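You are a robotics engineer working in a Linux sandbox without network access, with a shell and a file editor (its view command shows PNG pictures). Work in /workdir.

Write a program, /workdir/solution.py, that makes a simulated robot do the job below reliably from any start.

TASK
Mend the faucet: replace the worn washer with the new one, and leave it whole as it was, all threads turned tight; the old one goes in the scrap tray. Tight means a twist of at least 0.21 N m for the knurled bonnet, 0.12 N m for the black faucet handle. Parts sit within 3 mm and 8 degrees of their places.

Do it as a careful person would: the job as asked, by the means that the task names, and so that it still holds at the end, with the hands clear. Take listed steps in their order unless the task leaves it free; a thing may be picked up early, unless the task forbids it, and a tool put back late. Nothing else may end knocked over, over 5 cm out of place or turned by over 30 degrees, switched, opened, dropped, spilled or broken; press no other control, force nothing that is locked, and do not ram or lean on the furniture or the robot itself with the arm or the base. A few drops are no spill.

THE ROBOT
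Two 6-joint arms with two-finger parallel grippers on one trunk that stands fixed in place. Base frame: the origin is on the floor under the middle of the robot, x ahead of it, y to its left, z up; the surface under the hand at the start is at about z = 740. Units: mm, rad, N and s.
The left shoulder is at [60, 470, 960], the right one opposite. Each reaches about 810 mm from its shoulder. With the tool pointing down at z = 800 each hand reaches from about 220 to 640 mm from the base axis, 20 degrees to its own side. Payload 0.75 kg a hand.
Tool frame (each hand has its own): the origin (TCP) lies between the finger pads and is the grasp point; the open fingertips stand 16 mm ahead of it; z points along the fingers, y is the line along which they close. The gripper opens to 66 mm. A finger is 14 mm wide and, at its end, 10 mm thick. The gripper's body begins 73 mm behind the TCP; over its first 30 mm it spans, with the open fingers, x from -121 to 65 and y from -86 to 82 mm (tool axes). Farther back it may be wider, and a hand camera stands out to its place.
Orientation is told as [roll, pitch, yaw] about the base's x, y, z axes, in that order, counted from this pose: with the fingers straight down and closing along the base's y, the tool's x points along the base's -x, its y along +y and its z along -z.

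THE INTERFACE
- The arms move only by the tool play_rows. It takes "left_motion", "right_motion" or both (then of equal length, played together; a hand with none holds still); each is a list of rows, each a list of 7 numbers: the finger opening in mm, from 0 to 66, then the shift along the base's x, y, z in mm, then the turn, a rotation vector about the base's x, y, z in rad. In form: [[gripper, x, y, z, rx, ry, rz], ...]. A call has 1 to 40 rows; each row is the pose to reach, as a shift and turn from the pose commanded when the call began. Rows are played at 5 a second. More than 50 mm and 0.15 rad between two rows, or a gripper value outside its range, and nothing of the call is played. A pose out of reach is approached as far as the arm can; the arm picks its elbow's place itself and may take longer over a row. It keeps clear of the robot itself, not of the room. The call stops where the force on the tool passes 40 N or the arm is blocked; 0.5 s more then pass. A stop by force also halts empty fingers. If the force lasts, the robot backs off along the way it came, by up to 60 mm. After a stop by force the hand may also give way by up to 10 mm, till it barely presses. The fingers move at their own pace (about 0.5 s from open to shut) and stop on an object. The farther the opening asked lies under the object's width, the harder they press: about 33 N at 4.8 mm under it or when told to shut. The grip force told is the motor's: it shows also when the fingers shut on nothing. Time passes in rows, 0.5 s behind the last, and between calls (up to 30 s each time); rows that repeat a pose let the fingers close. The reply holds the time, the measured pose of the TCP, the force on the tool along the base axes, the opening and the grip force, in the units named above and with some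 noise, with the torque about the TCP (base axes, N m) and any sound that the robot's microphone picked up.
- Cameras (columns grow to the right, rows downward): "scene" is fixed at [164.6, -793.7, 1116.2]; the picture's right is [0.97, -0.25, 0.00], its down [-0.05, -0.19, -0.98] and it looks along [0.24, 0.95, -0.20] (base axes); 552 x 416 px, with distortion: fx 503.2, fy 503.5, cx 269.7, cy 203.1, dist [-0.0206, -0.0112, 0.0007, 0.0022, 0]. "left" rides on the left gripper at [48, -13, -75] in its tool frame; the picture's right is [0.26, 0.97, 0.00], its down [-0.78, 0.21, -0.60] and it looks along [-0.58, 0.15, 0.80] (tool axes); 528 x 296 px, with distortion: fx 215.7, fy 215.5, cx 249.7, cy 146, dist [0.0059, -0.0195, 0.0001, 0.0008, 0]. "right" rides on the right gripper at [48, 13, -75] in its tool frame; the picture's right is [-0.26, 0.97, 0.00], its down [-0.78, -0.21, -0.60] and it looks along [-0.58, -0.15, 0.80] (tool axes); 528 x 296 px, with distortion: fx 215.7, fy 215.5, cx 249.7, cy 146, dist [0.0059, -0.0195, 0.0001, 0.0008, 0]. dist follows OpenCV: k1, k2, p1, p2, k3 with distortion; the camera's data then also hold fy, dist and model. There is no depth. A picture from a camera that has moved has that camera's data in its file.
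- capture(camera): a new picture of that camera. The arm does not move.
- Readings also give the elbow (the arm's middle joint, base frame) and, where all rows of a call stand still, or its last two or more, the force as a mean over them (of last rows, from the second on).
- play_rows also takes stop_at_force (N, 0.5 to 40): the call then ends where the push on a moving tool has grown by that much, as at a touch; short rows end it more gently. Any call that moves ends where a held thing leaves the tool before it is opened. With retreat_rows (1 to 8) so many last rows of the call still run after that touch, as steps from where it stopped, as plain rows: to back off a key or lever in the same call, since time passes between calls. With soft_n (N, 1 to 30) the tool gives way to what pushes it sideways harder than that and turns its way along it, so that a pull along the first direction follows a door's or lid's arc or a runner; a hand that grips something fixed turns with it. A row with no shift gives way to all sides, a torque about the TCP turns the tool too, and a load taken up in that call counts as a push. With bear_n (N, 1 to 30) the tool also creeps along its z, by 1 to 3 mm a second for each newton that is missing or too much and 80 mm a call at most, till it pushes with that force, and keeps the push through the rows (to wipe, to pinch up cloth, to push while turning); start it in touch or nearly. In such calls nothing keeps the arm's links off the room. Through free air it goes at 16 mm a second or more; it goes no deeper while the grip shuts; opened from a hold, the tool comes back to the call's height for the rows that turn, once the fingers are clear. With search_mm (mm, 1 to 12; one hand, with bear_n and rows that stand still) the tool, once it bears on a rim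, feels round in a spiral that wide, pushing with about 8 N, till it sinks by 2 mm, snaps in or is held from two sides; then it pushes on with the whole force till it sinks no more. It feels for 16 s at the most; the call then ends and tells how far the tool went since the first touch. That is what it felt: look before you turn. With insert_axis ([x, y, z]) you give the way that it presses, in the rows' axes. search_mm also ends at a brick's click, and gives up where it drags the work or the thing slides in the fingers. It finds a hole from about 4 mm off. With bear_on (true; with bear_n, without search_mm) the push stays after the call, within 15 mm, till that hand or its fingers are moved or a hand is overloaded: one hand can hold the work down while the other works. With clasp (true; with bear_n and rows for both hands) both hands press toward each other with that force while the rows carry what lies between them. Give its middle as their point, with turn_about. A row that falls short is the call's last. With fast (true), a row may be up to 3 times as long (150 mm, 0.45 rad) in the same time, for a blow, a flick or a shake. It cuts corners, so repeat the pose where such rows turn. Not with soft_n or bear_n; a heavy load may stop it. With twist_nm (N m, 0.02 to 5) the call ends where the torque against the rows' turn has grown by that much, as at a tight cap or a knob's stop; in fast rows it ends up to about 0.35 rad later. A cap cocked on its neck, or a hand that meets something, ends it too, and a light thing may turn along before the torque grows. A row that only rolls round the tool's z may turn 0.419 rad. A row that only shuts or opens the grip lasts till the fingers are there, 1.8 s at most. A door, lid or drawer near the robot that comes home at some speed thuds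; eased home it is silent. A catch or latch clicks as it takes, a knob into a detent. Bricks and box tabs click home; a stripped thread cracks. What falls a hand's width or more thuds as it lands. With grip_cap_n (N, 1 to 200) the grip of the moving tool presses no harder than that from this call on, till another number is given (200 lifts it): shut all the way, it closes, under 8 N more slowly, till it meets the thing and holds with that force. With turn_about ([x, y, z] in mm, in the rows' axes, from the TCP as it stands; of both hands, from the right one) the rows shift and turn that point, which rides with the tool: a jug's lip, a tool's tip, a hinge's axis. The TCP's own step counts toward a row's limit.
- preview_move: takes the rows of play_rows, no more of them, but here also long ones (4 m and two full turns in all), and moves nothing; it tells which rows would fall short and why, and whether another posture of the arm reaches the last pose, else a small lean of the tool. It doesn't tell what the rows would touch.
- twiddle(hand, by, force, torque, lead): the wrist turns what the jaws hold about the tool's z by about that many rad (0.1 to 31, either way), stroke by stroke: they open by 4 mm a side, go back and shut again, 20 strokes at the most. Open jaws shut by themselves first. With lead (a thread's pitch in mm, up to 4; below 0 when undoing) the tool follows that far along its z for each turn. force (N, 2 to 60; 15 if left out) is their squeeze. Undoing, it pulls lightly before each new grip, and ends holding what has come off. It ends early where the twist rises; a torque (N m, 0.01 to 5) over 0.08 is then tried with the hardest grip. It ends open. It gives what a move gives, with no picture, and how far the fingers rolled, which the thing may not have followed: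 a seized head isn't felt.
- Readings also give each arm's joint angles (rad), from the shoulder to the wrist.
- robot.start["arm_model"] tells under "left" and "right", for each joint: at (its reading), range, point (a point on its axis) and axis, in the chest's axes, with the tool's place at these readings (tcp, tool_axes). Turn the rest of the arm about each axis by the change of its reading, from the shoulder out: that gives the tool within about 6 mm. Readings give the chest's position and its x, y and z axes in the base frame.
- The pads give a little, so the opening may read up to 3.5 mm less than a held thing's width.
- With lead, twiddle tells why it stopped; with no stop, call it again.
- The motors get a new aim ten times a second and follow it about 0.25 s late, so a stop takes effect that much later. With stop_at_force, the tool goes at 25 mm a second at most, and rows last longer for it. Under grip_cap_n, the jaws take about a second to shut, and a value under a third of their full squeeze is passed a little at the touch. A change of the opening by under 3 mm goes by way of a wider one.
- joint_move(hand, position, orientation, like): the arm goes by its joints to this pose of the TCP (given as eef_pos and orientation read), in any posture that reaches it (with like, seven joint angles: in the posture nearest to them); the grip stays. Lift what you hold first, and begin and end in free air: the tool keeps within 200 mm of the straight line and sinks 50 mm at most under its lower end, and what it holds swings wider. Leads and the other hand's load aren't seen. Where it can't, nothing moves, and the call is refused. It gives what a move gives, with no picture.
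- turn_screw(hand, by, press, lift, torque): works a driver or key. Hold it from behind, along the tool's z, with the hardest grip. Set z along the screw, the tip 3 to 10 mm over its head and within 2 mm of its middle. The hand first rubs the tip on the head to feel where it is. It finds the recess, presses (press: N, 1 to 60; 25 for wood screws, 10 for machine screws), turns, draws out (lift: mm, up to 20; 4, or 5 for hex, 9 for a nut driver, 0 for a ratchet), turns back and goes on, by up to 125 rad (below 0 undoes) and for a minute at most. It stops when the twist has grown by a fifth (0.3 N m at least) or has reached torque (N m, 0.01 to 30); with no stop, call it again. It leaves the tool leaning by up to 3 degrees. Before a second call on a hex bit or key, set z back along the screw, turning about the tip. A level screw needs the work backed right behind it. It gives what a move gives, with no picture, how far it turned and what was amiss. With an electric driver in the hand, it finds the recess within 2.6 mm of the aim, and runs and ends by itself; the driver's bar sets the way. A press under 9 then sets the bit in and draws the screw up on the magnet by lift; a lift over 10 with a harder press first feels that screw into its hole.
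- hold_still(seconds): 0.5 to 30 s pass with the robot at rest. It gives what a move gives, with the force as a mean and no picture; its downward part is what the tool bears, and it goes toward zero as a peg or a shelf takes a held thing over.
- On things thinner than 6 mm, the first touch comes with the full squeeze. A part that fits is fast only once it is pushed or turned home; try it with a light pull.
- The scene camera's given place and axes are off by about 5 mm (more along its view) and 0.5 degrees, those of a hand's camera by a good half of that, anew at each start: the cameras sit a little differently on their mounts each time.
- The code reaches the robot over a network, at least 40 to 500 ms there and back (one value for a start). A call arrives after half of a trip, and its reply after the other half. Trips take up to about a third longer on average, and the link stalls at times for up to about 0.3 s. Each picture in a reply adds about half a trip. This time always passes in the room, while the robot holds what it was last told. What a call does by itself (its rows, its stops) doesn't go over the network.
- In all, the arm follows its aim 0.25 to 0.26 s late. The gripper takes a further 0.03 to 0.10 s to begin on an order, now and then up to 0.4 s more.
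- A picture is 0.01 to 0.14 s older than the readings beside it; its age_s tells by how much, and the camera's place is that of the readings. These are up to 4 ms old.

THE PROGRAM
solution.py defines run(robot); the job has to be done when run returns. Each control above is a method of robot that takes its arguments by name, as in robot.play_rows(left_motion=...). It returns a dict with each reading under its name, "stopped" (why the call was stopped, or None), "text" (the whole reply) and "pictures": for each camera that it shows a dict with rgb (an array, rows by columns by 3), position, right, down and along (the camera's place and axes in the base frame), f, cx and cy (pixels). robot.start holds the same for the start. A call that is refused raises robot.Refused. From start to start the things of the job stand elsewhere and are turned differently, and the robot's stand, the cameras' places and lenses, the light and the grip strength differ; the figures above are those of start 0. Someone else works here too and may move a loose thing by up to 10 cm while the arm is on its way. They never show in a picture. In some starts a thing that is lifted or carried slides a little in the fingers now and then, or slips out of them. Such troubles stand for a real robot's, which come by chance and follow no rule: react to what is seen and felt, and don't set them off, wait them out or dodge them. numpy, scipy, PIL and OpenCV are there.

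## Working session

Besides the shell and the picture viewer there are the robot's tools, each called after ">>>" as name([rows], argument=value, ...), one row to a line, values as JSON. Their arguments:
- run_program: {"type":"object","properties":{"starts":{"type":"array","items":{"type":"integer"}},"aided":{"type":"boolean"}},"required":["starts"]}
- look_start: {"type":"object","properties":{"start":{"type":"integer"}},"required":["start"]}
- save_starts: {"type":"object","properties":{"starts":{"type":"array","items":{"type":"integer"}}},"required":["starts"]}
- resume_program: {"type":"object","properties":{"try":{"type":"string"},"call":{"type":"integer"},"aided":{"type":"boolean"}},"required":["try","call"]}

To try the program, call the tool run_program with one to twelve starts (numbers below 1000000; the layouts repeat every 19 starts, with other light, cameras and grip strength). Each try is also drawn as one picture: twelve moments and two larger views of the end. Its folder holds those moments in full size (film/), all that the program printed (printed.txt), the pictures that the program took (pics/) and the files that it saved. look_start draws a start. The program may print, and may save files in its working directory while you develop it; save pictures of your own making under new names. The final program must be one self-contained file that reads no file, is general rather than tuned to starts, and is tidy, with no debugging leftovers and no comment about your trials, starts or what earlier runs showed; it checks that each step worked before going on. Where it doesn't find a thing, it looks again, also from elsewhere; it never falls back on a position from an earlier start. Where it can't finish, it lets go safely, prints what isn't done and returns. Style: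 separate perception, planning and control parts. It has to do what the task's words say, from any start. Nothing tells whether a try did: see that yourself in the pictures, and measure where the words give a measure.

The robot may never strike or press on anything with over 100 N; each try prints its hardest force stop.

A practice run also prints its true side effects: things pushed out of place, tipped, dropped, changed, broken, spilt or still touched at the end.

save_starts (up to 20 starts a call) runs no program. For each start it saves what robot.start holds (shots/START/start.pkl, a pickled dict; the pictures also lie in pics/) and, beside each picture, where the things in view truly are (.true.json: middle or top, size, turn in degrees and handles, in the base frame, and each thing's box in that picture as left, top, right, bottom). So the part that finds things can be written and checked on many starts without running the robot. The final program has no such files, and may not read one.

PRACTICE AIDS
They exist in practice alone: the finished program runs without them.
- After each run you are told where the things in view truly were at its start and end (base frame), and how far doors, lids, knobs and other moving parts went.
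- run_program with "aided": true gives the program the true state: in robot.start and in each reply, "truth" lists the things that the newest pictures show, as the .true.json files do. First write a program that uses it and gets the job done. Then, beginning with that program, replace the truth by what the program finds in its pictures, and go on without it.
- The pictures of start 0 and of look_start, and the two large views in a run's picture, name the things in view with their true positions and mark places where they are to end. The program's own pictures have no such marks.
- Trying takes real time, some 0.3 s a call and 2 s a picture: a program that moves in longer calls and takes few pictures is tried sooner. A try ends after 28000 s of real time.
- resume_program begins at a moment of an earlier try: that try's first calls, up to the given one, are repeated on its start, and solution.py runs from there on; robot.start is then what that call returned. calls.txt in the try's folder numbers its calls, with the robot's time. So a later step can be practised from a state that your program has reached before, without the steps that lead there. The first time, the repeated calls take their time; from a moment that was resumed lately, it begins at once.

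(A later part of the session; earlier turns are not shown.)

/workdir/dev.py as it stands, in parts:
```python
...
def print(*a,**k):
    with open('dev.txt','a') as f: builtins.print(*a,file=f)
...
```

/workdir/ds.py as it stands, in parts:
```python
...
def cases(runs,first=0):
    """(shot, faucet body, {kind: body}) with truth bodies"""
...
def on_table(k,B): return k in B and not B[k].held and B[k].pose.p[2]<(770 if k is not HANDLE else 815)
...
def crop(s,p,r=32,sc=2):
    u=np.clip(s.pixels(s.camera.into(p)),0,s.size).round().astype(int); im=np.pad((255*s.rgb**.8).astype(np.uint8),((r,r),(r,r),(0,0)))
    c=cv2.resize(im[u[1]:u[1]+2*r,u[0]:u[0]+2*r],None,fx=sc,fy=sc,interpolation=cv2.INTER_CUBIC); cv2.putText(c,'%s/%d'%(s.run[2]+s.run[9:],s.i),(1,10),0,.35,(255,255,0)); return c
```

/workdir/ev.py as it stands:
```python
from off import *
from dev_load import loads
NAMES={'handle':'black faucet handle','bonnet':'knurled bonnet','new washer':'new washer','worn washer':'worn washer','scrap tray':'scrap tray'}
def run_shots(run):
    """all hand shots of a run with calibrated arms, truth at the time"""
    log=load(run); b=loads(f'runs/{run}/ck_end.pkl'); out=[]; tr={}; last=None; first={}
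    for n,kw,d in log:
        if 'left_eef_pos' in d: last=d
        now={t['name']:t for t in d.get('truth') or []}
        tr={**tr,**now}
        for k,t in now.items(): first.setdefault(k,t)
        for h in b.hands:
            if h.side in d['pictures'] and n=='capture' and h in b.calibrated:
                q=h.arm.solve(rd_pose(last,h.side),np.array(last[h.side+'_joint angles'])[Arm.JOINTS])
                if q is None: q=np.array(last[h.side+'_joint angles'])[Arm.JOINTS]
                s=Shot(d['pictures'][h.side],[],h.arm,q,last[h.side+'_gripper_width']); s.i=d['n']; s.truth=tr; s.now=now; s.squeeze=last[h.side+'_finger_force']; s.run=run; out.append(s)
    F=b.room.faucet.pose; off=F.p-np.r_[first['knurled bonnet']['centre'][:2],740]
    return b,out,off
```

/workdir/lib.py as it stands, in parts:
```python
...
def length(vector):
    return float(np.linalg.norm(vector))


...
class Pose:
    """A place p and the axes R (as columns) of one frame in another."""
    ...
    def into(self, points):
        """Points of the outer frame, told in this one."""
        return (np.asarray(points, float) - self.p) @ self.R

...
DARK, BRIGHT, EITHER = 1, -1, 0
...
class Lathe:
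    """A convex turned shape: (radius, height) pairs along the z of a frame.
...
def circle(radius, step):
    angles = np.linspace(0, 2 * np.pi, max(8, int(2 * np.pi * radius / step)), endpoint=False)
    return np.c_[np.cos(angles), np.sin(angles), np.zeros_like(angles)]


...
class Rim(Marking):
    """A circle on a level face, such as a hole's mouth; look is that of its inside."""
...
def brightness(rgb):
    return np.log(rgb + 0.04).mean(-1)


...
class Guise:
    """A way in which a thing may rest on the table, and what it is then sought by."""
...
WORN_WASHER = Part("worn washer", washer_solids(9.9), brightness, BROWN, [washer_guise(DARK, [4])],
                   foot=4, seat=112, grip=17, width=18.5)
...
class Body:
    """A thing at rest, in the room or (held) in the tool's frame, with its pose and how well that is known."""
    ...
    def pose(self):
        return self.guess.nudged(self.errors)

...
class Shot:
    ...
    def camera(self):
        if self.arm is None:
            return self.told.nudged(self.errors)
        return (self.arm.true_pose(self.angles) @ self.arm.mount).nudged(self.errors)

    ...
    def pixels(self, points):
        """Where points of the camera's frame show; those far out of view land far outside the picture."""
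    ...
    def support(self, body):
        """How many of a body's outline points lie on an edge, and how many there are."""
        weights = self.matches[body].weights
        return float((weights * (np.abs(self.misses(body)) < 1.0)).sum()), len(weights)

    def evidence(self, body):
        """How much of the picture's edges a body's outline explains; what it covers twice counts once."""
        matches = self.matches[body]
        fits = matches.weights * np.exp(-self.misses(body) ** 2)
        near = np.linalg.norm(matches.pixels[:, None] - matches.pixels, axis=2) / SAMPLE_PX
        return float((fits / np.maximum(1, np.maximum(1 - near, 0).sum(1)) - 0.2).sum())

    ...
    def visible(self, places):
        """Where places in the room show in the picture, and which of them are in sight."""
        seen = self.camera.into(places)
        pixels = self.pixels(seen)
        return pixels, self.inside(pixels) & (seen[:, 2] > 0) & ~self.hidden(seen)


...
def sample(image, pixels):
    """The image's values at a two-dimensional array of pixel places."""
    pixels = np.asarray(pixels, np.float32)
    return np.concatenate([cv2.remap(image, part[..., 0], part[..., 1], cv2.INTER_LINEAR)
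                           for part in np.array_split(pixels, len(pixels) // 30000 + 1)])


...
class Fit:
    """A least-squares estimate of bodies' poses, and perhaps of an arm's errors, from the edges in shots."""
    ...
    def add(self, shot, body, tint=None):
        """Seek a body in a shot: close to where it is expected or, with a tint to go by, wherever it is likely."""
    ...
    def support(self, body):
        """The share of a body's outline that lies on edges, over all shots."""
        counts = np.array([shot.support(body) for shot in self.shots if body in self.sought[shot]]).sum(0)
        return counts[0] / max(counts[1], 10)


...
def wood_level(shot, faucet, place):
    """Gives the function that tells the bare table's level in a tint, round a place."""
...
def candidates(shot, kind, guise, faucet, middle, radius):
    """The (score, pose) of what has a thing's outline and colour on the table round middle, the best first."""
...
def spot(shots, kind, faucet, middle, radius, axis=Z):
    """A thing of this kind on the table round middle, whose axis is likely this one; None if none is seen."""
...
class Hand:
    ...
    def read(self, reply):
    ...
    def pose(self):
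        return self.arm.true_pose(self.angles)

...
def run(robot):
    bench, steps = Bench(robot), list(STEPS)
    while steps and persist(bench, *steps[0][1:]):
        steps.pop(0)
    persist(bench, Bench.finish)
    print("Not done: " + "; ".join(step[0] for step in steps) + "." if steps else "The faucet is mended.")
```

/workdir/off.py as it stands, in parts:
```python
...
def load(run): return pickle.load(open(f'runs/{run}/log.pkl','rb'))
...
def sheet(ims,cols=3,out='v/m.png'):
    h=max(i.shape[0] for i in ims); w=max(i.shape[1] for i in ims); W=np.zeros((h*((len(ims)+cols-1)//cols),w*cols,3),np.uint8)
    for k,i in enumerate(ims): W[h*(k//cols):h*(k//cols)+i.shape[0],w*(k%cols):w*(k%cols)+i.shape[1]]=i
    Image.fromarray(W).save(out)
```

```bash
cd /workdir && for s in 165 168 172; do echo == $s; grep -n "spot(() worn\|hand_over\|not as it was\|pick(.*worn" runs/029_start$s/dev.txt | cut -c1-200; done; grep -n "def washer_guise" -A8 src/25_parts.py
```

```text
== 165
67: #142 hand_over()
80:   #173 spot(() worn washer <[446.2 -62.5 739.6] t[0. 0.]> [272.43  50.08 744.39] 130 [ 0.   -0.01  1.  ]) -> body<[272.2  48.9 743.8] t[ 0. -0.]> score 0.80
81:  #173 pick(left worn washer)
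83:   #176 spot(() worn washer <[446.2 -62.5 739.6] t[0. 0.]> [272.18  48.91 743.83] 45 [0. 0. 1.]) -> None score 0.70
84:   #176 !! pick the worn washer is not as it was seen
85:  #176 !! hand_over the worn washer is not as it was seen
86: #176 !! drop_in_tray the worn washer is not as it was seen
87:Trouble: the worn washer is not as it was seen.
96:  #185 spot(() worn washer <[446.2 -62.5 739.6] t[0. 0.]> [272.18  48.91 743.83] 130 [ 0. -0.  1.]) -> body<[272.8  51.2 743.4] t[-0. -0.]> score 0.68
97: #185 pick(right worn washer)
99:  #188 spot(() worn washer <[446.2 -62.5 739.6] t[0. 0.]> [272.83  51.2  743.36] 45 [0. 0. 1.]) -> None score 0.63
100:  #188 !! pick the worn washer is not as it was seen
101: #188 !! fetch the worn washer is not as it was seen
102:Trouble: the worn washer is not as it was seen.
111:  #196 spot(() worn washer <[446.2 -62.5 739.6] t[0. 0.]> [272.83  51.2  743.36] 130 [-0. -0.  1.]) -> body<[272.5  51.1 743.3] t[-0.  0.]> score 0.70
112: #196 pick(right worn washer)
114:  #200 spot(() worn washer <[446.2 -62.5 739.6] t[0. 0.]> [272.49  51.13 743.32] 45 [0. 0. 1.]) -> None score 0.66
115:  #200 !! pick the worn washer is not as it was seen
116: #200 !! fetch the worn washer is not as it was seen
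117:Trouble: the worn washer is not as it was seen.
126:  #208 spot(() worn washer <[446.2 -62.5 739.6] t[0. 0.]> [272.49  51.13 743.32] 130 [-0.  0.  1.]) -> body<[272.9  51.  743.3] t[ 0. -0.]> score 0.67
127: #208 pick(right worn washer)
129:  #212 spot(() worn washer <[446.2 -62.5 739.6] t[0. 0.]> [272.85  50.97 743.34] 45 [0. 0. 1.]) -> None score 0.66
130:  #212 !! pick the worn washer is not as it was seen
131: #212 !! fetch the worn washer is not as it was seen
132:Trouble: the worn washer is not as it was seen.
141:  #220 spot(() worn washer <[446.2 -62.5 739.6] t[0. 0.]> [272.85  50.97 743.34] 130 [ 0. -0.  1.]) -> body<[272.6  51.  743.5] t[ 0. -0.]> score 0.69
142: #220 pick(right worn washer)
144:  #224 spot(() worn washer <[446.2 -62.5 739.6] t[0. 0.]> [272.64  51.05 743.45] 45 [0. 0. 1.]) -> body<[267.4  49.2 744. ] t[-0.  0.]> score 0.67
150: #233 hand_over()
160:   #248 spot(() worn washer <[446.2 -62.5 739.6] t[0. 0.]> [274.52  52.76 744.16] 130 [-0.01 -0.02  1.  ]) -> body<[274.   51.6 744.1] t[ 0. -0.]> score 0.74
161:  #248 pick(left worn washer)
163:   #251 spot(() worn washer <[446.2 -62.5 739.6] t[0. 0.]> [273.96  51.61 744.08] 45 [0. 0. 1.]) -> None score 0.71
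164:   #251 !! pick the worn washer is not as it was seen
165:  #251 !! hand_over the worn washer is not as it was seen
166: #251 !! drop_in_tray the worn washer is not as it was seen
167:Trouble: the worn washer is not as it was seen.
176:  #260 spot(() worn washer <[446.2 -62.5 739.6] t[0. 0.]> [273.96  51.61 744.08] 130 [ 0. -0.  1.]) -> body<[274.8  53.9 743.2] t[ 0. -0.]> score 0.67
177: #260 pick(right worn washer)
179:  #263 spot(() worn washer <[446.2 -62.5 739.6] t[0. 0.]> [274.77  53.86 743.21] 45 [0. 0. 1.]) -> body<[274.5  53.2 744. ] t[-0.  0.]> score 0.66
185: #274 hand_over()
195:   #289 spot(() worn washer <[446.2 -62.5 739.6] t[0. 0.]> [272.43  50.73 744.6 ] 130 [-0.   -0.01  1.  ]) -> body<[272.2  49.5 743.8] t[ 0. -0.]> score 0.76
196:  #289 pick(left worn washer)
198:   #292 spot(() worn washer <[446.2 -62.5 739.6] t[0. 0.]> [272.15  49.52 743.83] 45 [0. 0. 1.]) -> body<[267.3  49.2 743.6] t[0. 0.]> score 0.72
== 168
70: #157 hand_over()
80:   #173 spot(() worn washer <[403.   -6.2 741. ] t[ 0. -0.]> [258.52  45.21 744.77] 130 [-0.   -0.01  1.  ]) -> body<[259.4  46.4 745.4] t[0. 0.]> score 0.63
81:  #173 pick(left worn washer)
83:   #176 spot(() worn washer <[403.   -6.2 741. ] t[ 0. -0.]> [259.45  46.39 745.36] 45 [0. 0. 1.]) -> None score 0.62
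84:   #176 !! pick the worn washer is not as it was seen
85:  #176 !! hand_over the worn washer is not as it was seen
86: #176 !! drop_in_tray the worn washer is not as it was seen
87:Trouble: the worn washer is not as it was seen.
96:  #185 spot(() worn washer <[403.   -6.2 741. ] t[ 0. -0.]> [259.45  46.39 745.36] 130 [0. 0. 1.]) -> body<[258.2  45.3 744.8] t[ 0. -0.]> score 0.60
97: #185 pick(right worn washer)
99:  #188 spot(() worn washer <[403.   -6.2 741. ] t[ 0. -0.]> [258.22  45.35 744.79] 45 [0. 0. 1.]) -> None score 0.63
100:  #188 !! pick the worn washer is not as it was seen
101: #188 !! fetch the worn washer is not as it was seen
102:Trouble: the worn washer is not as it was seen.
111:  #196 spot(() worn washer <[403.   -6.2 741. ] t[ 0. -0.]> [258.22  45.35 744.79] 130 [ 0. -0.  1.]) -> body<[258.5  45.4 744.5] t[ 0. -0.]> score 0.59
112: #196 pick(right worn washer)
114:  #199 spot(() worn washer <[403.   -6.2 741. ] t[ 0. -0.]> [258.46  45.37 744.46] 45 [0. 0. 1.]) -> None score 0.64
115:  #199 !! pick the worn washer is not as it was seen
116: #199 !! fetch the worn washer is not as it was seen
117:Trouble: the worn washer is not as it was seen.
126:  #207 spot(() worn washer <[403.   -6.2 741. ] t[ 0. -0.]> [258.46  45.37 744.46] 130 [ 0. -0.  1.]) -> body<[258.6  45.4 744.7] t[0. 0.]> score 0.59
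127: #207 pick(right worn washer)
129:  #210 spot(() worn washer <[403.   -6.2 741. ] t[ 0. -0.]> [258.62  45.39 744.72] 45 [0. 0. 1.]) -> None score 0.61
130:  #210 !! pick the worn washer is not as it was seen
131: #210 !! fetch the worn washer is not as it was seen
132:Trouble: the worn washer is not as it was seen.
141:  #218 spot(() worn washer <[403.   -6.2 741. ] t[ 0. -0.]> [258.62  45.39 744.72] 130 [0. 0. 1.]) -> body<[254.4  41.1 745.4] t[ 0. -0.]> score 0.59
142: #218 pick(right worn washer)
144:  #221 spot(() worn washer <[403.   -6.2 741. ] t[ 0. -0.]> [254.38  41.07 745.39] 45 [0. 0. 1.]) -> body<[252.1  44.5 745.7] t[-0.  0.]> score 0.63
150: #230 hand_over()
160:   #247 spot(() worn washer <[403.   -6.2 741. ] t[ 0. -0.]> [258.45  55.94 745.78] 130 [-0.   -0.02  1.  ]) -> body<[254.   55.4 745.2] t[-0.  0.]> score 0.59
161:  #247 pick(left worn washer)
163:   #250 spot(() worn washer <[403.   -6.2 741. ] t[ 0. -0.]> [254.    55.39 745.15] 45 [0. 0. 1.]) -> body<[253.6  55.3 745.1] t[0. 0.]> score 0.63
== 172
68: #155 hand_over()
81:   #189 spot(() worn washer <[397.2  42.4 743.2] t[0. 0.]> [274.14 -41.05 749.93] 130 [-0.    0.01  1.  ]) -> body<[275.3 -39.  746.9] t[0. 0.]> score 0.53
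82:  #189 pick(right worn washer)
84:   #192 spot(() worn washer <[397.2  42.4 743.2] t[0. 0.]> [275.29 -39.02 746.89] 45 [0. 0. 1.]) -> None score 0.10
85:   #192 !! pick the worn washer is not as it was seen
86:  #192 !! hand_over the worn washer is not as it was seen
87: #192 !! drop_in_tray the worn washer is not as it was seen
88:Trouble: the worn washer is not as it was seen.
97:  #201 spot(() worn washer <[397.2  42.4 743.2] t[0. 0.]> [275.29 -39.02 746.89] 130 [0. 0. 1.]) -> None score 0.26
100: #205 pick(right worn washer)
102:  #209 spot(() worn washer <[397.2  42.4 743.2] t[0. 0.]> [215.39 -70.86 747.54] 45 [0. 0. 1.]) -> body<[217.  -68.5 746.8] t[0. 0.]> score 0.50
114:  #233 spot(() worn washer <[397.2  42.4 743.2] t[0. 0.]> [273.24 -36.05 747.19] 130 [-0.   -0.01  1.  ]) -> body<[274.2 -37.1 747.7] t[ 0. -0.]> score 0.51
115: #233 pick(left worn washer)
117:  #236 spot(() worn washer <[397.2  42.4 743.2] t[0. 0.]> [274.15 -37.13 747.7 ] 45 [0. 0. 1.]) -> body<[269.4 -37.1 746.8] t[-0.  0.]> score 0.47
123: #245 hand_over()
133:   #260 spot(() worn washer <[397.2  42.4 743.2] t[0. 0.]> [274.07 -42.48 752.53] 130 [-0.    0.01  1.  ]) -> body<[274.6 -41.1 746.8] t[-0. -0.]> score 0.55
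134:  #260 pick(right worn washer)
136:   #263 spot(() worn washer <[397.2  42.4 743.2] t[0. 0.]> [274.56 -41.13 746.77] 45 [0. 0. 1.]) -> body<[272.9 -40.4 747.2] t[ 0. -0.]> score 0.55
117:def washer_guise(look, heights):
118-    return Guise([Pose(z * Z) for z in heights], [Lathe([(10, -4), (10, 4)], look)], 7.5 * circle(7.5, 2) + 4 * Z)
119-
120-
121-EITHER_END = (Pose(), Pose(R=turn(np.pi * X)))
122-TRAY_WALLS = [box((side * 51, -41, 0), (side * 54, 41, 22), EITHER) for side in (-1, 1)] + [
123-    box((-54, side * 38, 0), (54, side * 41, 22), EITHER) for side in (-1, 1)]
124-TRAY_GUISE = Guise(turned_round(14, np.pi), [box((-54, -41, 0), (54, 41, 22), BRIGHT)], 30 * circle(30, 6) + 10 * Z)
125-BLOCK_GUISE = Guise(turned_round(8, np.pi / 2), [box((-30, -30, 0), (30, 30, 12), BRIGHT)], 24 * circle(24, 4) + 12 * Z)
```

```bash
cd /workdir && python pv.py 029_start165 4 2.2 170,30,340,170 173 176 188 224 && cp v/m.png v/a.png && python pv.py 029_start168 4 2.2 170,30,340,170 173 176 188 221 && cp v/m.png v/b.png && python pv.py 029_start172 4 2.2 170,30,340,170 189 192 209 236 && python -c "
import cv2,numpy as np
cv2.imwrite('v/m.png',np.vstack([cv2.imread('v/%s.png'%k) for k in 'abm']))"; sed -n 1,308p src/30_vision.py
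```

```text
# =====================================================================================
# Perception: fitting shapes to pictures
# =====================================================================================

SAMPLE_PX = 3.0  # spacing of the outline points in a picture
EDGE_NOISE_PX = 0.9
EDGE_TRUST = 0.04  # how much of their weight the edges found so far keep in a wide search; some may be the wrong ones
RANDOM = np.random.default_rng(0)


class Body:
    """A thing at rest, in the room or (held) in the tool's frame, with its pose and how well that is known."""

    def __init__(self, solids, pose, spread=(0, 0, 0, 0, 0, 0), held=False):
        self.solids, self.guess, self.held = solids, pose, held
        self.spread = np.maximum(np.array(spread, float), 1e-6)
        self.errors = np.zeros(6)

    @property
    def pose(self):
        return self.guess.nudged(self.errors)

    def move(self, motion):
        self.guess, self.errors = motion @ self.pose, np.zeros(6)

    @property
    def surface(self):
        return self.pose.out(np.concatenate([solid.surface for solid in self.solids]))

    @property
    def bottom(self):
        return self.surface[:, 2].min()


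def picture_pose(picture):
    axes = np.array([picture["right"], picture["down"], picture["along"]], float).T
    return Pose(picture["position"], nearest_rotation(axes))


class Shot:
    """A picture and the bodies that it may show; errors is the camera's own slack in it."""

    HAND_SLACK = [0.3, 0.3, 0.3, 0.0015, 0.0015, 0.0015]
    FIXED_SLACK = [5.0, 5.0, 5.0, 0.009, 0.009, 0.009]

    def __init__(self, picture, bodies, arm=None, angles=None, opening=None):
        self.picture, self.opening = picture, opening
        self.rgb = np.asarray(picture["rgb"], np.float32) / 255
        self.smooth = cv2.GaussianBlur(self.rgb, (0, 0), 0.7)
        self.size = np.array(self.rgb.shape[1::-1])
        self.focus = np.array([picture["f"], picture.get("fy", picture["f"])])
        self.middle = np.array([picture["cx"], picture["cy"]])
        self.distortion = np.array(picture.get("dist", np.zeros(5)), float)
        self.told = picture_pose(picture)
        self.arm, self.angles = arm, angles
        self.fingers = Body(finger_solids(opening), Pose(), held=True) if arm else None
        self.bodies = list(bodies) + ([self.fingers] if arm else [])
        self.errors, self.spread = np.zeros(6), np.array(self.HAND_SLACK if arm else self.FIXED_SLACK)
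        self.matches = {}

    @property
    def camera(self):
        if self.arm is None:
            return self.told.nudged(self.errors)
        return (self.arm.true_pose(self.angles) @ self.arm.mount).nudged(self.errors)

    def relation(self, body):
        """A body's pose in the camera's frame."""
        return (self.arm.mount if body.held else self.camera).inverse() @ body.pose

    def pixels(self, points):
        """Where points of the camera's frame show; those far out of view land far outside the picture."""
        flat = points[..., :2] / np.maximum(points[..., 2:], 1e-3)
        x, y = np.clip(flat[..., 0], -1.6, 1.6), np.clip(flat[..., 1], -1.6, 1.6)
        k1, k2, p1, p2, k3 = self.distortion
        square = np.minimum(x * x + y * y, 2.6)
        bulge = square * (k1 + square * (k2 + square * k3))
        flat = flat + np.stack([x * bulge + 2 * p1 * x * y + p2 * (square + 2 * x * x),
                                y * bulge + 2 * p2 * x * y + p1 * (square + 2 * y * y)], -1)
        return flat * self.focus + self.middle

    def inside(self, pixels, margin=2):
        return np.all((pixels >= margin) & (pixels <= self.size - 1 - margin), -1)

    def hidden(self, points, bodies=None, dark_only=False):
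        """Which points of the camera's frame lie behind one of the bodies."""
        hidden = np.zeros(len(points), bool)
        for body in self.bodies if bodies is None else bodies:
            relation = self.relation(body)
            eye, local = relation.into(np.zeros(3)), relation.into(points)
            for solid in body.solids:
                if not dark_only or solid.look == DARK or body is self.fingers:
                    hidden |= solid.hides(eye, local)
        return hidden

    def outline(self, body, among=None):
        """The visible outline of a body: points in its frame, outward normals in the picture, and looks."""
        relation = self.relation(body)
        eye = relation.into(np.zeros(3))
        shown = [solid for solid in body.solids if solid.look is not None]
        pieces = [solid.outline(eye, SAMPLE_PX * length(eye - solid.middle) / self.focus[0]) for solid in shown]
        points, tangents, outward = gathered(pieces)
        looks = np.concatenate([np.full(len(piece[0]), solid.look) for piece, solid in zip(pieces, shown)])
        seen, tangents, outward = relation.out(points), tangents @ relation.R.T, outward @ relation.R.T
        across = unit(np.cross(seen, tangents))
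        across *= np.sign((across * outward).sum(1, keepdims=True))
        along = self.pixels(seen + 0.1 * tangents) - self.pixels(seen)
        normals = unit(along[:, ::-1] * [1, -1])
        normals *= np.sign(((self.pixels(seen + 0.1 * across) - self.pixels(seen)) * normals).sum(1, keepdims=True))
        beside = across * 2.0 * seen[:, 2:] / self.focus[0]
        others = [other for other in (self.bodies if among is None else among) if other is not body]
        good = (seen[:, 2] > 5) & ~self.hidden(seen, [body] + others)
        good &= ~self.hidden(0.98 * (seen + beside), others) & ~self.hidden(0.98 * (seen - beside), others)
        good &= (looks != DARK) | ~self.hidden(5 * (seen + beside), [body] + others, dark_only=True)
        return points[good], normals[good], looks[good]

    def match(self, body, reach):
        """Seek the picture's edge within reach pixels of each outline point."""
        points, normals, looks = self.outline(body)
        pixels = self.pixels(self.relation(body).out(points))
        keep = self.inside(pixels, 3)
        points, normals, looks, pixels = points[keep], normals[keep], looks[keep], pixels[keep]
        if not len(points):
            self.matches[body] = Matches(points, pixels, normals, np.zeros(0))
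            return
        steps = np.arange(-reach - 1, reach + 1.01, 0.5)
        line = pixels[:, None] + steps[:, None] * normals[:, None]
        tangents = normals[:, None, ::-1] * [1, -1]
        profile = sum(sample(self.smooth, line + shift * tangents) for shift in (-1, 0, 1)) / 3
        slope, steps = profile[:, 2:] - profile[:, :-2], steps[1:-1]
        strength = np.where(looks[:, None] == EITHER, np.linalg.norm(slope, axis=2),
                            looks[:, None] * slope.sum(2) / np.sqrt(3))
        contrast = strength / (profile[:, 1:-1].mean(2) + 0.04)
        peak = (strength[:, 1:-1] >= strength[:, :-2]) & (strength[:, 1:-1] > strength[:, 2:])
        merit = peak * np.minimum(contrast[:, 1:-1], 0.6) * np.exp(-0.5 * (steps[1:-1] / (0.8 * reach)) ** 2)
        rows, best = np.arange(len(points)), merit.argmax(1) + 1
        before, at, after = (strength[rows, best + k] for k in (-1, 0, 1))
        offset = steps[best] + 0.25 * np.clip((before - after) / np.minimum(before - 2 * at + after, -1e-9), -2, 2)
        weights = np.clip((contrast[rows, best] - 0.04) / 0.15, 0, 1) * (merit.max(1) > 0)
        self.matches[body] = Matches(points, pixels + offset[:, None] * normals, normals, weights)

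    def rates(self, body, points):
        """Where a body's points show, and how they move in the picture with each estimate's errors."""
        camera = self.arm.mount if body.held else self.camera
        places = body.pose.out(points)
        seen = camera.into(places)
        pixels = self.pixels(seen)
        per_mm = np.stack([self.pixels(seen + 0.01 * axis) - pixels for axis in camera.R], -1) / 0.01

        def about(pivot):
            return np.concatenate([per_mm, np.cross((places - pivot)[:, None], per_mm)], -1)

        rates, by_camera = {body: about(body.pose.p)}, -about(camera.p)
        if body.held:
            rates[self.arm] = np.concatenate([np.zeros_like(by_camera), by_camera], -1)
            return pixels, rates
        rates[self] = by_camera
        if self.arm:
            tool, by_joint = self.arm.chain(self.angles + self.arm.errors[:6])
            rates[self.arm] = np.concatenate([-about(tool.p) @ by_joint, by_camera @ np.kron(np.eye(2), tool.R)], -1)
        return pixels, rates

    def misses(self, body):
        matches = self.matches[body]
        return ((self.pixels(self.relation(body).out(matches.points)) - matches.pixels) * matches.normals).sum(1)

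    def support(self, body):
        """How many of a body's outline points lie on an edge, and how many there are."""
        weights = self.matches[body].weights
        return float((weights * (np.abs(self.misses(body)) < 1.0)).sum()), len(weights)

    def evidence(self, body):
        """How much of the picture's edges a body's outline explains; what it covers twice counts once."""
        matches = self.matches[body]
        fits = matches.weights * np.exp(-self.misses(body) ** 2)
        near = np.linalg.norm(matches.pixels[:, None] - matches.pixels, axis=2) / SAMPLE_PX
        return float((fits / np.maximum(1, np.maximum(1 - near, 0).sum(1)) - 0.2).sum())

    def mask(self, bodies, margin=3):
        """Which pixels show one of these bodies, or lie close beside it."""
        mask = np.zeros(self.size[::-1], np.uint8)
        for body in bodies:
            for solid in body.solids:
                points = self.relation(body).out(solid.surface)
                pixels = np.clip(self.pixels(points[points[:, 2] > 2]), -4000, 4000)
                if len(pixels):
                    cv2.fillConvexPoly(mask, cv2.convexHull(pixels.round().astype(np.int32)), 1)
        return cv2.dilate(mask, np.ones((2 * margin + 1,) * 2, np.uint8)) > 0

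    def visible(self, places):
        """Where places in the room show in the picture, and which of them are in sight."""
        seen = self.camera.into(places)
        pixels = self.pixels(seen)
        return pixels, self.inside(pixels) & (seen[:, 2] > 0) & ~self.hidden(seen)


def gradients(levels, blur, mask):
    """The gradients of one or two levels of a picture, capped in strength and left blank under a mask."""
    slopes = [np.stack(np.gradient(cv2.GaussianBlur(level, (0, 0), blur))[::-1], -1) for level in levels]
    field = np.concatenate(slopes, -1)
    return field / np.maximum(np.linalg.norm(field, axis=-1, keepdims=True), 0.2 / blur) * ~mask[..., None]


class Matches:
    def __init__(self, points, pixels, normals, weights):
        self.points, self.pixels, self.normals, self.weights = points, pixels, normals, weights


def sample(image, pixels):
    """The image's values at a two-dimensional array of pixel places."""
    pixels = np.asarray(pixels, np.float32)
    return np.concatenate([cv2.remap(image, part[..., 0], part[..., 1], cv2.INTER_LINEAR)
                           for part in np.array_split(pixels, len(pixels) // 30000 + 1)])


def edge_scores(field, pixels, normals, looks):
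    """How well each trial's outline points (trials x points x 2) lie on fitting edges, from -1 to 1."""
    across = (sample(field, pixels).reshape(*pixels.shape[:2], -1, 2) * normals[:, None]).sum(-1)
    return np.where(looks == EITHER, 0.6 * (np.linalg.norm(across, axis=-1) - 0.2), looks * across[..., 0]).mean(-1)


class Fit:
    """A least-squares estimate of bodies' poses, and perhaps of an arm's errors, from the edges in shots."""

    def __init__(self, free):
        self.free, self.shots, self.sought = list(free), [], {}

    def slices(self):
        ends = np.cumsum([len(item.errors) for item in self.free + self.shots])
        return {item: slice(end - len(item.errors), end) for item, end in zip(self.free + self.shots, ends)}, ends[-1]

    def jacobian(self, shot, body, points):
        slices, count = self.slices()
        pixels, rates = shot.rates(body, points)
        jacobian = np.zeros((len(points), 2, count))
        for item in rates.keys() & slices.keys():
            jacobian[:, :, slices[item]] = rates[item]
        return pixels, jacobian

    def equations(self, tolerance, trust=1.0):
        items = self.free + self.shots
        stiffness = np.concatenate([item.spread for item in items]) ** -2.0
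        matrix, pull = np.diag(stiffness), -stiffness * np.concatenate([item.errors for item in items])
        for shot in self.shots:
            for body, matches in shot.matches.items():
                if body in self.sought[shot] and len(matches.points):
                    pixels, jacobian = self.jacobian(shot, body, matches.points)
                    misses = ((pixels - matches.pixels) * matches.normals).sum(1)
                    rows = np.einsum("ni,nij->nj", matches.normals, jacobian)
                    weights = trust * matches.weights / (1 + (misses / tolerance) ** 2) / EDGE_NOISE_PX ** 2
                    matrix += rows.T @ (rows * weights[:, None])
                    pull -= rows.T @ (misses * weights)
        return matrix, pull

    def apply(self, step):
        for item, part in self.slices()[0].items():
            item.errors = item.errors + step[part]

    def refine(self, shots, reaches=(4, 3, 2, 2)):
        for reach in reaches:
            for shot in shots:
                for body in self.sought[shot]:
                    shot.match(body, reach)
            for _ in range(2):
                self.apply(np.linalg.solve(*self.equations(0.3 * reach)))

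    def snap(self, shot, body, tint, trials=20000):
        """Jump to the likely estimate under which a body's outline lies best on a shot's edges."""
        among = [other for other in shot.bodies if other is not shot.fingers]
        points, normals, looks = (part[::2] for part in shot.outline(body, among))
        pixels, jacobian = self.jacobian(shot, body, points)
        keep = shot.inside(pixels, -40)
        if keep.sum() < 6:
            return
        pixels, jacobian, normals, looks = pixels[keep], jacobian[keep], normals[keep], looks[keep]
        root = np.linalg.cholesky(np.linalg.inv(self.equations(1.0, EDGE_TRUST)[0]))
        left, sizes, right = np.linalg.svd((jacobian @ root).reshape(-1, len(root)), full_matrices=False)
        modes = (left[:, :6] * sizes[:6]).T.astype(np.float32)
        spreads = sizes[:6] / np.sqrt(len(pixels))
        if spreads[0] < 1.0:
            return
        mask = shot.mask([shot.fingers] if shot.arm and body is not shot.fingers else [])

        def scores(draws, blur):
            trial = pixels.astype(np.float32) + (draws.astype(np.float32) @ modes).reshape(len(draws), -1, 2)
            field = gradients([tint(shot.smooth)], blur, mask)
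            return edge_scores(field, trial, normals, looks) - 0.002 * (draws ** 2).sum(1)

        draws = 1.4 * RANDOM.standard_normal((int(min(trials, 300 * spreads[0] * spreads[1] + 300)), 6))
        for blur, jitter in ((2.5, 2.0), (1.6, 1.2), (1.2, 0.6)):
            draws = np.repeat(draws[np.argsort(-scores(draws, blur))[:40]], 60, axis=0)
            draws += RANDOM.standard_normal(draws.shape) * np.minimum(jitter / (spreads + 1e-9), 0.5)
        self.apply(root @ right[:6].T @ draws[scores(draws, 1.2).argmax()])

    def add(self, shot, body, tint=None):
        """Seek a body in a shot: close to where it is expected or, with a tint to go by, wherever it is likely."""
        if shot not in self.shots:
            self.shots.append(shot)
            self.sought[shot] = []
        if tint:
            self.snap(shot, body, tint)
        self.sought[shot].append(body)
        self.refine(self.shots if tint else [shot])

    def support(self, body):
        """The share of a body's outline that lies on edges, over all shots."""
        counts = np.array([shot.support(body) for shot in self.shots if body in self.sought[shot]]).sum(0)
        return counts[0] / max(counts[1], 10)
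```

View /workdir/v/m.png

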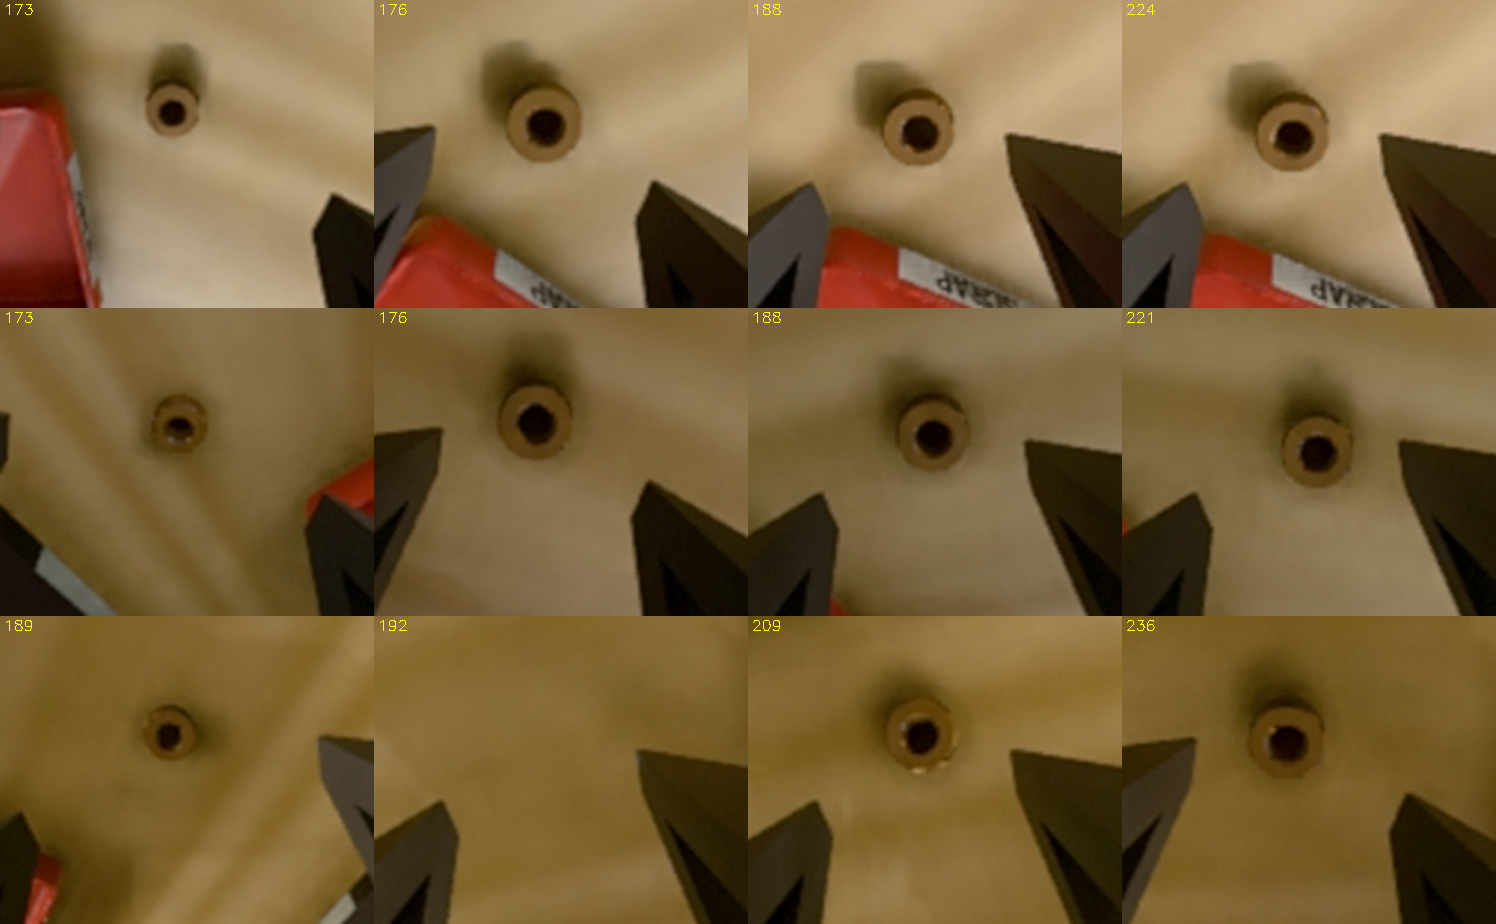

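```bash
cd /workdir && sed -n 52,164p src/25_parts.py; sed -n 1,180p src/20_shapes.py | grep -n "class \|def \|\"\"\"" | head -60; grep -n "class Ring" -A28 src/20_shapes.py;  grep -n "class Rim" -A22 src/20_shapes.py
```

```text
def handle_solids(z=0.0):
    frame = Pose(z * Z)
    return [Lathe([(11.5, -68), (11.5, -50.3)], EITHER, frame),  # the brass ferrule
            Lathe([(10.6, -50), (13.8, 0)], DARK, frame, joined=(1,)),
            Lathe([(13.7, -1.5), (13.8, 0), (13, 3.2), (8, 7)], EITHER, frame, joined=(0,))]  # the glossy top


def bonnet_solids(z=0.0):
    return [Ring([(14.65, -9.75), (14.5, 6.9), (13.8, 9.75)], [(11.8, -9.75), (5.3, 9.3)], Pose(z * Z))]


def washer_solids(top):
    return [Ring([(10.2, -4), (top, 4)], [(4.6, -2.5), (5.1, 2.9)], Pose())]


@dataclass
class Guise:
    """A way in which a thing may rest on the table, and what it is then sought by."""

    rests: list  # the poses that it can have at a place
    face: list  # its outline in its tint
    patch: np.ndarray  # points at which it has its colour
    ends: tuple = (Pose(),)  # the turns of it that leave this outline much as it is
    faint: float = 0.0  # an allowance for an outline that shows badly


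@dataclass(eq=False)
class Kind:
    """A kind of loose thing."""

    name: str
    solids: list
    tint: object  # the tint in which it stands out
    colour: dict
    guises: list


@dataclass(eq=False)
class Part(Kind):
    """A part of the faucet. Its frame has its origin on its axis, where the fingers pinch it."""

    foot: float  # how far its foot is under its origin
    seat: float  # the height of its foot on the faucet
    grip: float  # the height of the TCP over its foot
    width: float  # the opening that the fingers read on it
    steady: float = 0.6  # the tilt from which it still falls back onto its foot
    hollow: float = 0.0  # how far the stem goes into it before meeting its narrow hole
    thread: float = 0.0  # how far it rises as it is screwed off
    twist: float = 0.0  # the torque with which it is tightened

    @property
    def height(self):
        return self.foot + max(solid.surface[:, 2].max(initial=0) for solid in self.solids)

    @property
    def seated(self):
        return Pose((self.seat + self.foot) * Z)


def turned_round(count, period, rest=Pose()):
    return [upright((0, 0, 0), period * k / count) @ rest for k in range(count)]


def washer_guise(look, heights):
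    return Guise([Pose(z * Z) for z in heights], [Lathe([(10, -4), (10, 4)], look)], 7.5 * circle(7.5, 2) + 4 * Z)


EITHER_END = (Pose(), Pose(R=turn(np.pi * X)))
TRAY_WALLS = [box((side * 51, -41, 0), (side * 54, 41, 22), EITHER) for side in (-1, 1)] + [
    box((-54, side * 38, 0), (54, side * 41, 22), EITHER) for side in (-1, 1)]
TRAY_GUISE = Guise(turned_round(14, np.pi), [box((-54, -41, 0), (54, 41, 22), BRIGHT)], 30 * circle(30, 6) + 10 * Z)
BLOCK_GUISE = Guise(turned_round(8, np.pi / 2), [box((-30, -30, 0), (30, 30, 12), BRIGHT)], 24 * circle(24, 4) + 12 * Z)
HANDLE_FACE, HANDLE_PATCH = [Lathe([(10.6, -50), (13.8, 0), (10, 6)], DARK)], 5 * circle(5, 2) - 25 * Z
HANDLE_GUISES = [Guise([Pose(68 * Z)], HANDLE_FACE, HANDLE_PATCH),
                 Guise(turned_round(24, 2 * np.pi, Pose(13.8 * Z, turn(1.54 * Y))), HANDLE_FACE, HANDLE_PATCH,
                       (Pose(), Pose(-43 * Z, turn(np.pi * X))))]
BONNET_GUISES = [Guise([Pose(9.75 * Z)], [Rim(14.2, 9.75 * Z, BRIGHT)], 10 * circle(10, 2) + 9.75 * Z, EITHER_END),
                 Guise(turned_round(10, np.pi, Pose(14.65 * Z, turn(np.pi / 2 * Y))),
                       [box((-12, -12, -9.75), (-7, 12, 9.75), BRIGHT)], 6 * circle(6, 2), EITHER_END, faint=0.2)]

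TRAY = Kind("scrap tray", TRAY_WALLS, redness, RED, [TRAY_GUISE])
BLOCK = Kind("washer block", [box((-30, -30, 0), (30, 30, 12), EITHER)], ruddiness, TAN, [BLOCK_GUISE])
HANDLE = Part("handle", handle_solids(), brightness, BLACK, HANDLE_GUISES,
              foot=68, seat=140, grip=35, width=26.4, steady=0.12, thread=4.7, twist=0.36)
BONNET = Part("bonnet", bonnet_solids(), dullness, STEEL, BONNET_GUISES,
              foot=9.75, seat=104, grip=17, width=28.3, hollow=14, thread=3.8, twist=0.42)
WORN_WASHER = Part("worn washer", washer_solids(9.9), brightness, BROWN, [washer_guise(DARK, [4])],
                   foot=4, seat=112, grip=17, width=18.5)
NEW_WASHER = Part("new washer", washer_solids(10.17), greyness, WHITE, [washer_guise(BRIGHT, [4, 16])],
                  foot=4, seat=112, grip=16.5, width=18.5)
WHOLE_FAUCET = STAND + bonnet_solids(BONNET.seated.p[2]) + handle_solids(HANDLE.seated.p[2])


def finger_solids(opening):
    """Both fingers in the tool's frame, with those of their edges that show well to the hand's camera."""
    solids = []
    for side in (-1, 1):
        def placed(corners):
            return (np.array(corners) + opening / 2 * Y) * [1, side, 1]

        near_tip, far_tip = tip = placed([(9.2, 0.55, 15.3), (-0.3, -0.06, 13.5)])
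        near_waist, far_waist, _ = waist = placed([(16.05, 16.7, -20), (-12.4, 3.36, -20), (18.5, 1, -20)])
        root = placed([(-19, 3, -45), (-13, 2, -55), (30, 5, -50), (26, 22, -48), (-8, 18, -55)])
        section = [(30, -50), (38, -63), (30, -72), (-15, -72), (-13, -55)]
        drum = placed([(x, y, z) for y in (9, 50) for x, z in section])
        solids += [Hull(np.r_[tip, waist]), Hull(np.r_[waist, root]), Hull(drum),
                   Edge(near_tip, near_waist, (1, side, 1), DARK, (0.08, 0.8)), Edge(near_tip, far_tip, Z, DARK),
                   Edge(far_tip, far_waist, (-1, -side, 0), DARK, (0.1, 1))]
    return solids


13:def spaced(start, end, step):
18:def gathered(pieces):
19:    """Join (points, tangents, outward) pieces, in which a single direction stands for all points."""
25:class Hull:
26:    """The convex hull of some corners."""
28:    def __init__(self, corners, look=None):
39:    def hides(self, eye, points):
45:    def outline(self, eye, step):
52:    def surface(self):
58:def box(low, high, look=None):
62:class Lathe:
63:    """A convex turned shape: (radius, height) pairs along the z of a frame.
67:    """
69:    def __init__(self, profile, look=None, frame=Pose(), joined=(), creases=False):
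76:    def hides(self, eye, points):
92:    def outline(self, eye, step):
114:    def surface(self):
121:class Ring(Lathe):
122:    """A turned shape with a hole through it, which is narrowest at two (radius, height) rims."""
124:    def __init__(self, profile, rims, frame):
128:    def hides(self, eye, points):
136:    def outline(self, eye, step):
144:def circle(radius, step):
149:class Marking:
150:    """A line that shows in pictures, but has no bulk."""
154:    def hides(self, eye, points):
158:class Edge(Marking):
159:    """A stretch, from one share to another, of the straight edge between two corners."""
161:    def __init__(self, start, end, outward, look, shares=(0, 1)):
165:    def outline(self, eye, step):
169:class Rim(Marking):
170:    """A circle on a level face, such as a hole's mouth; look is that of its inside."""
172:    def __init__(self, radius, middle, look):
175:    def outline(self, eye, step):
121:class Ring(Lathe):
122-    """A turned shape with a hole through it, which is narrowest at two (radius, height) rims."""
123-
124-    def __init__(self, profile, rims, frame):
125-        super().__init__(profile, EITHER, frame, creases=True)
126-        self.rims = rims
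127-
128-    def hides(self, eye, points):
129-        start, ends = self.frame.into(eye), self.frame.into(points)
130-        through = np.ones(len(points), bool)
131-        for radius, height in self.rims:
132-            along = np.clip((height - start[2]) / (ends[:, 2:] - start[2] + 1e-9), 0, 1)
133-            through &= np.linalg.norm((start + along * (ends - start))[:, :2], axis=1) < radius + SKIN
134-        return super().hides(eye, points) & ~through
135-
136-    def outline(self, eye, step):
137-        rims = [(circle(radius, step) @ self.frame.R.T, radius, self.frame.out(height * Z))
138-                for radius, height in self.rims]
139-        return gathered([super().outline(eye, step)] +
140-                        [(middle + radius * radial, np.cross(self.frame.R[:, 2], radial), -radial)
141-                         for radial, radius, middle in rims])
142-
143-
144-def circle(radius, step):
145-    angles = np.linspace(0, 2 * np.pi, max(8, int(2 * np.pi * radius / step)), endpoint=False)
146-    return np.c_[np.cos(angles), np.sin(angles), np.zeros_like(angles)]
147-
148-
149-class Marking:
169:class Rim(Marking):
170-    """A circle on a level face, such as a hole's mouth; look is that of its inside."""
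171-
172-    def __init__(self, radius, middle, look):
173-        self.radius, self.middle, self.look = radius, np.array(middle, float), look
174-
175-    def outline(self, eye, step):
176-        radial = circle(self.radius, step)
177-        piece = (self.middle + self.radius * radial, np.cross(Z, radial), radial)
178-        return gathered([piece] if eye[2] > self.middle[2] else [])
179-
180-
```

```bash
cd /workdir && cat > t80.py <<'EOF'
# worn washer on the table: cached cases, variants of the guise
from ds import *
import sys,time,copy
if sys.argv[1]=='make':
    out=[]
    runs=[d for d in sorted(os.listdir('runs')) if d[:3] in('019','020','021','029') and os.path.exists(f'runs/{d}/log.pkl') and os.path.exists(f'runs/{d}/ck_end.pkl')]
    for d in runs:
        has='spot(() worn' in open(f'runs/{d}/dev.txt').read()
        if not has and d[:3]!='029': continue
        n=0
        for s,F,B in cases([d],20):
            k=WORN_WASHER; there=on_table(k,B) and B[k].pose.p[2]<746+F.pose.p[2]-740
            s.bodies=[F,s.fingers]+[v for kk,v in B.items() if kk is not k or not there]
            T=B[k].pose.p if there else None
            vis=there and s.visible(B[k].pose.out(k.guises[0].patch))[1].mean()>.9 and length(s.camera.p-T)<400 and s.squeeze<20
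            if vis: out.append((s,F.pose,T))
            elif not there and s.squeeze<20 and s.i%7==0 and n<5: out.append((s,F.pose,None)); n+=1
        print(d,len(out),flush=True)
    for s,_,_ in out: s.rgb=s.rgb.astype(np.float16); s.smooth=None; s.picture=None
    pickle.dump(out,open('v/worn.pkl','wb')); sys.exit()
C=pickle.load(open('v/worn.pkl','rb'))
for s,_,_ in C: s.rgb=s.rgb.astype(np.float32); s.smooth=cv2.GaussianBlur(s.rgb,(0,0),.7)
patch=7.5*circle(7.5,2)+4*Z
V={'old':[Lathe([(10,-4),(10,4)],DARK)],'hole':[Rim(4.8,3*Z,DARK)],'both':[Rim(4.8,3*Z,DARK),Rim(10,4*Z,DARK)]}
for name in sys.argv[1:]:
    k=copy.copy(WORN_WASHER)
    if name!='lib': k.guises=[Guise([Pose(4*Z)],V[name],patch)]
    miss=[];false=[];err=[];neg=0;t0=time.time()
    for s,F,T in C:
        cam=s.camera; tag=(s.run[1:3]+'/'+s.run[9:],s.i)
        if T is not None:
            b=spot([s],k,F,T+(7,-9,0),60)
            if b is None or length((b.pose.p-T)[:2])>15: miss.append(tag+(int(length(cam.p-T)),))
            else: err.append((length((b.pose.p-T)[:2]),length(cam.p-T),tag))
        else:
            d=cam.R@np.array([0,-.2,1]); mid=cam.p+d*min(300,(cam.p[2]-F.p[2])/max(.3,-d[2])); neg+=1
            b=spot([s],k,F,mid,200 if length(mid-cam.p)>200 else 60)
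            if b is not None: false.append(tag+(F.into(b.pose.p).round().astype(int).tolist(),))
    e=np.array([x[:2] for x in err])
    print(name,'hit',len(err),'miss',miss,'\n  neg',neg,'false',false,'\n  err near',np.percentile(e[e[:,1]<200,0],[50,90,100]).round(1),'far',np.percentile(e[e[:,1]>=200,0],[50,90,100]).round(1),'%.0fs'%(time.time()-t0),flush=True)
EOF
export OMP_NUM_THREADS=1; timeout 570 python t80.py make | tail -3
```

```text
029_start172 78
029_start174 82
029_start187 84
```

```bash
cd /workdir && export OMP_NUM_THREADS=1; (timeout 570 python t80.py old both > /tmp/w1.txt 2>&1 & timeout 570 python t80.py hole > /tmp/w2.txt 2>&1; wait); cat /tmp/w1.txt /tmp/w2.txt | cut -c1-500; ls -la v/worn.pkl
```

```text
old hit 36 miss [('29/164', 183, 145), ('29/165', 176, 135), ('29/165', 200, 141), ('29/165', 212, 141), ('29/165', 251, 134), ('29/168', 176, 137), ('29/168', 188, 139), ('29/168', 210, 138), ('29/168', 250, 140), ('29/172', 209, 143)] 
  neg 38 false [('29/165', 28, [-49, 206, 4]), ('29/174', 273, [2, 151, 4])] 
  err near [4. 7. 8.] far [2.9 5.4 8. ] 43s
both hit 41 miss [('29/164', 183, 145), ('29/165', 224, 137), ('29/165', 248, 186), ('29/165', 263, 139), ('29/168', 182, 241)] 
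  neg 38 false [('29/156', 21, [-6, 143, 4]), ('29/157', 35, [-60, 0, 4]), ('29/174', 21, [3, 152, 4]), ('29/174', 273, [2, 151, 4]), ('29/187', 21, [-67, 153, 4])] 
  err near [2.5 3.2 3.9] far [4.2 5.3 6.5] 33s
hole hit 46 miss [] 
  neg 38 false [('29/156', 21, [-5, 144, 4]), ('29/157', 35, [-59, 0, 4]), ('29/158', 28, [-84, 194, 4]), ('29/165', 28, [-49, 206, 4]), ('29/172', 420, [-68, 205, 4]), ('29/174', 273, [1, 151, 4]), ('29/187', 21, [-69, 152, 4])] 
  err near [2.  2.8 3.4] far [2.7 3.4 4.3] 43s
-rw-r--r-- 1 agent agent 81205555 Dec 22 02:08 v/worn.pkl
```

```bash
cd /workdir && cat > t81.py <<'EOF'
from ds import *
import copy
C=pickle.load(open('v/worn.pkl','rb'))
for s,_,_ in C: s.rgb=s.rgb.astype(np.float32); s.smooth=cv2.GaussianBlur(s.rgb,(0,0),.7)
patch=7.5*circle(7.5,2)+4*Z
k=copy.copy(WORN_WASHER); k.guises=[Guise([Pose(4*Z)],[Rim(4.8,3*Z,DARK)],patch)]
rows=[];ims=[]
for s,F,T in C:
    cam=s.camera; tag=(s.run[1:3]+'/'+s.run[9:],s.i)
    d=cam.R@np.array([0,-.2,1]); mid=cam.p+d*min(300,(cam.p[2]-F.p[2])/max(.3,-d[2]))
    args=(T+(7,-9,0),60) if T is not None else (mid,200 if length(mid-cam.p)>200 else 60)
    best=None
    for score,pose in islice(candidates(s,k,k.guises[0],F,*args),6):
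        body=Body(k.solids,pose,(10,10,1.2,0,0,.1)); fit=Fit([body]); fit.add(s,body)
        m=score+fit.support(body)+s.evidence(body)/40
        if best is None or m>best[0]: best=(m,score,body)
    if best and best[0]>.95:
        m,score,body=best; w=wood_level(s,F,body.pose.p)
        px=lambda P:s.pixels(s.camera.into(body.pose.out(P)))
        hole=sample(s.smooth,px(1.5*circle(1.5,1)+2*Z)[None]); ring=sample(s.smooth,px(patch)[None])
        rows.append((T is not None,m,score,np.median(brightness(hole))-w(brightness),*[np.median(t(ring))-w(t) for t in(brightness,redness,greyness)],length(cam.p-body.pose.p)))
        if T is None: print(tag,np.array(rows[-1]).round(2)); ims.append(crop(s,body.pose.p,32,3))
R=np.array(rows); print(np.percentile(R[R[:,0]>0],[0,10,50,90,100],axis=0).round(2))
sheet(ims,6)
EOF
OMP_NUM_THREADS=1 timeout 500 python t81.py
```

```text
('29/156', 21) [  0.     1.11   0.56  -1.49  -1.2    0.18  -0.43 315.11]
('29/156', 35) [  0.     0.98   0.38  -0.15  -0.35   0.09  -0.15 350.62]
('29/157', 35) [  0.     1.29   0.75  -0.67  -0.66   0.1   -0.23 379.36]
('29/158', 28) [  0.     1.07   0.65  -0.44  -0.73   0.07  -0.23 349.16]
('29/165', 28) [  0.     1.15   0.63  -1.03  -1.     0.06  -0.29 377.35]
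('29/169', 21) [  0.     1.     0.45  -0.35  -0.46   0.07  -0.1  302.5 ]
('29/172', 420) [  0.     1.08   0.72  -1.3   -0.93   0.13  -0.36 275.89]
('29/174', 84) [  0.     1.04   0.64  -0.83  -0.46   0.12  -0.18 376.83]
('29/174', 273) [  0.     1.31   0.72  -1.55  -1.36   0.23  -0.5  339.41]
('29/187', 21) [  0.     1.28   0.74  -1.57  -1.06   0.11  -0.31 369.21]
[[  1.     1.76   0.8   -2.39  -0.77   0.1   -0.55 132.13]
 [  1.     2.02   0.98  -2.22  -0.72   0.13  -0.5  136.29]
 [  1.     2.23   0.99  -1.94  -0.63   0.15  -0.42 185.66]
 [  1.     2.46   0.99  -1.66  -0.51   0.18  -0.32 240.86]
 [  1.     2.66   1.    -1.24  -0.44   0.19  -0.21 254.73]]
```

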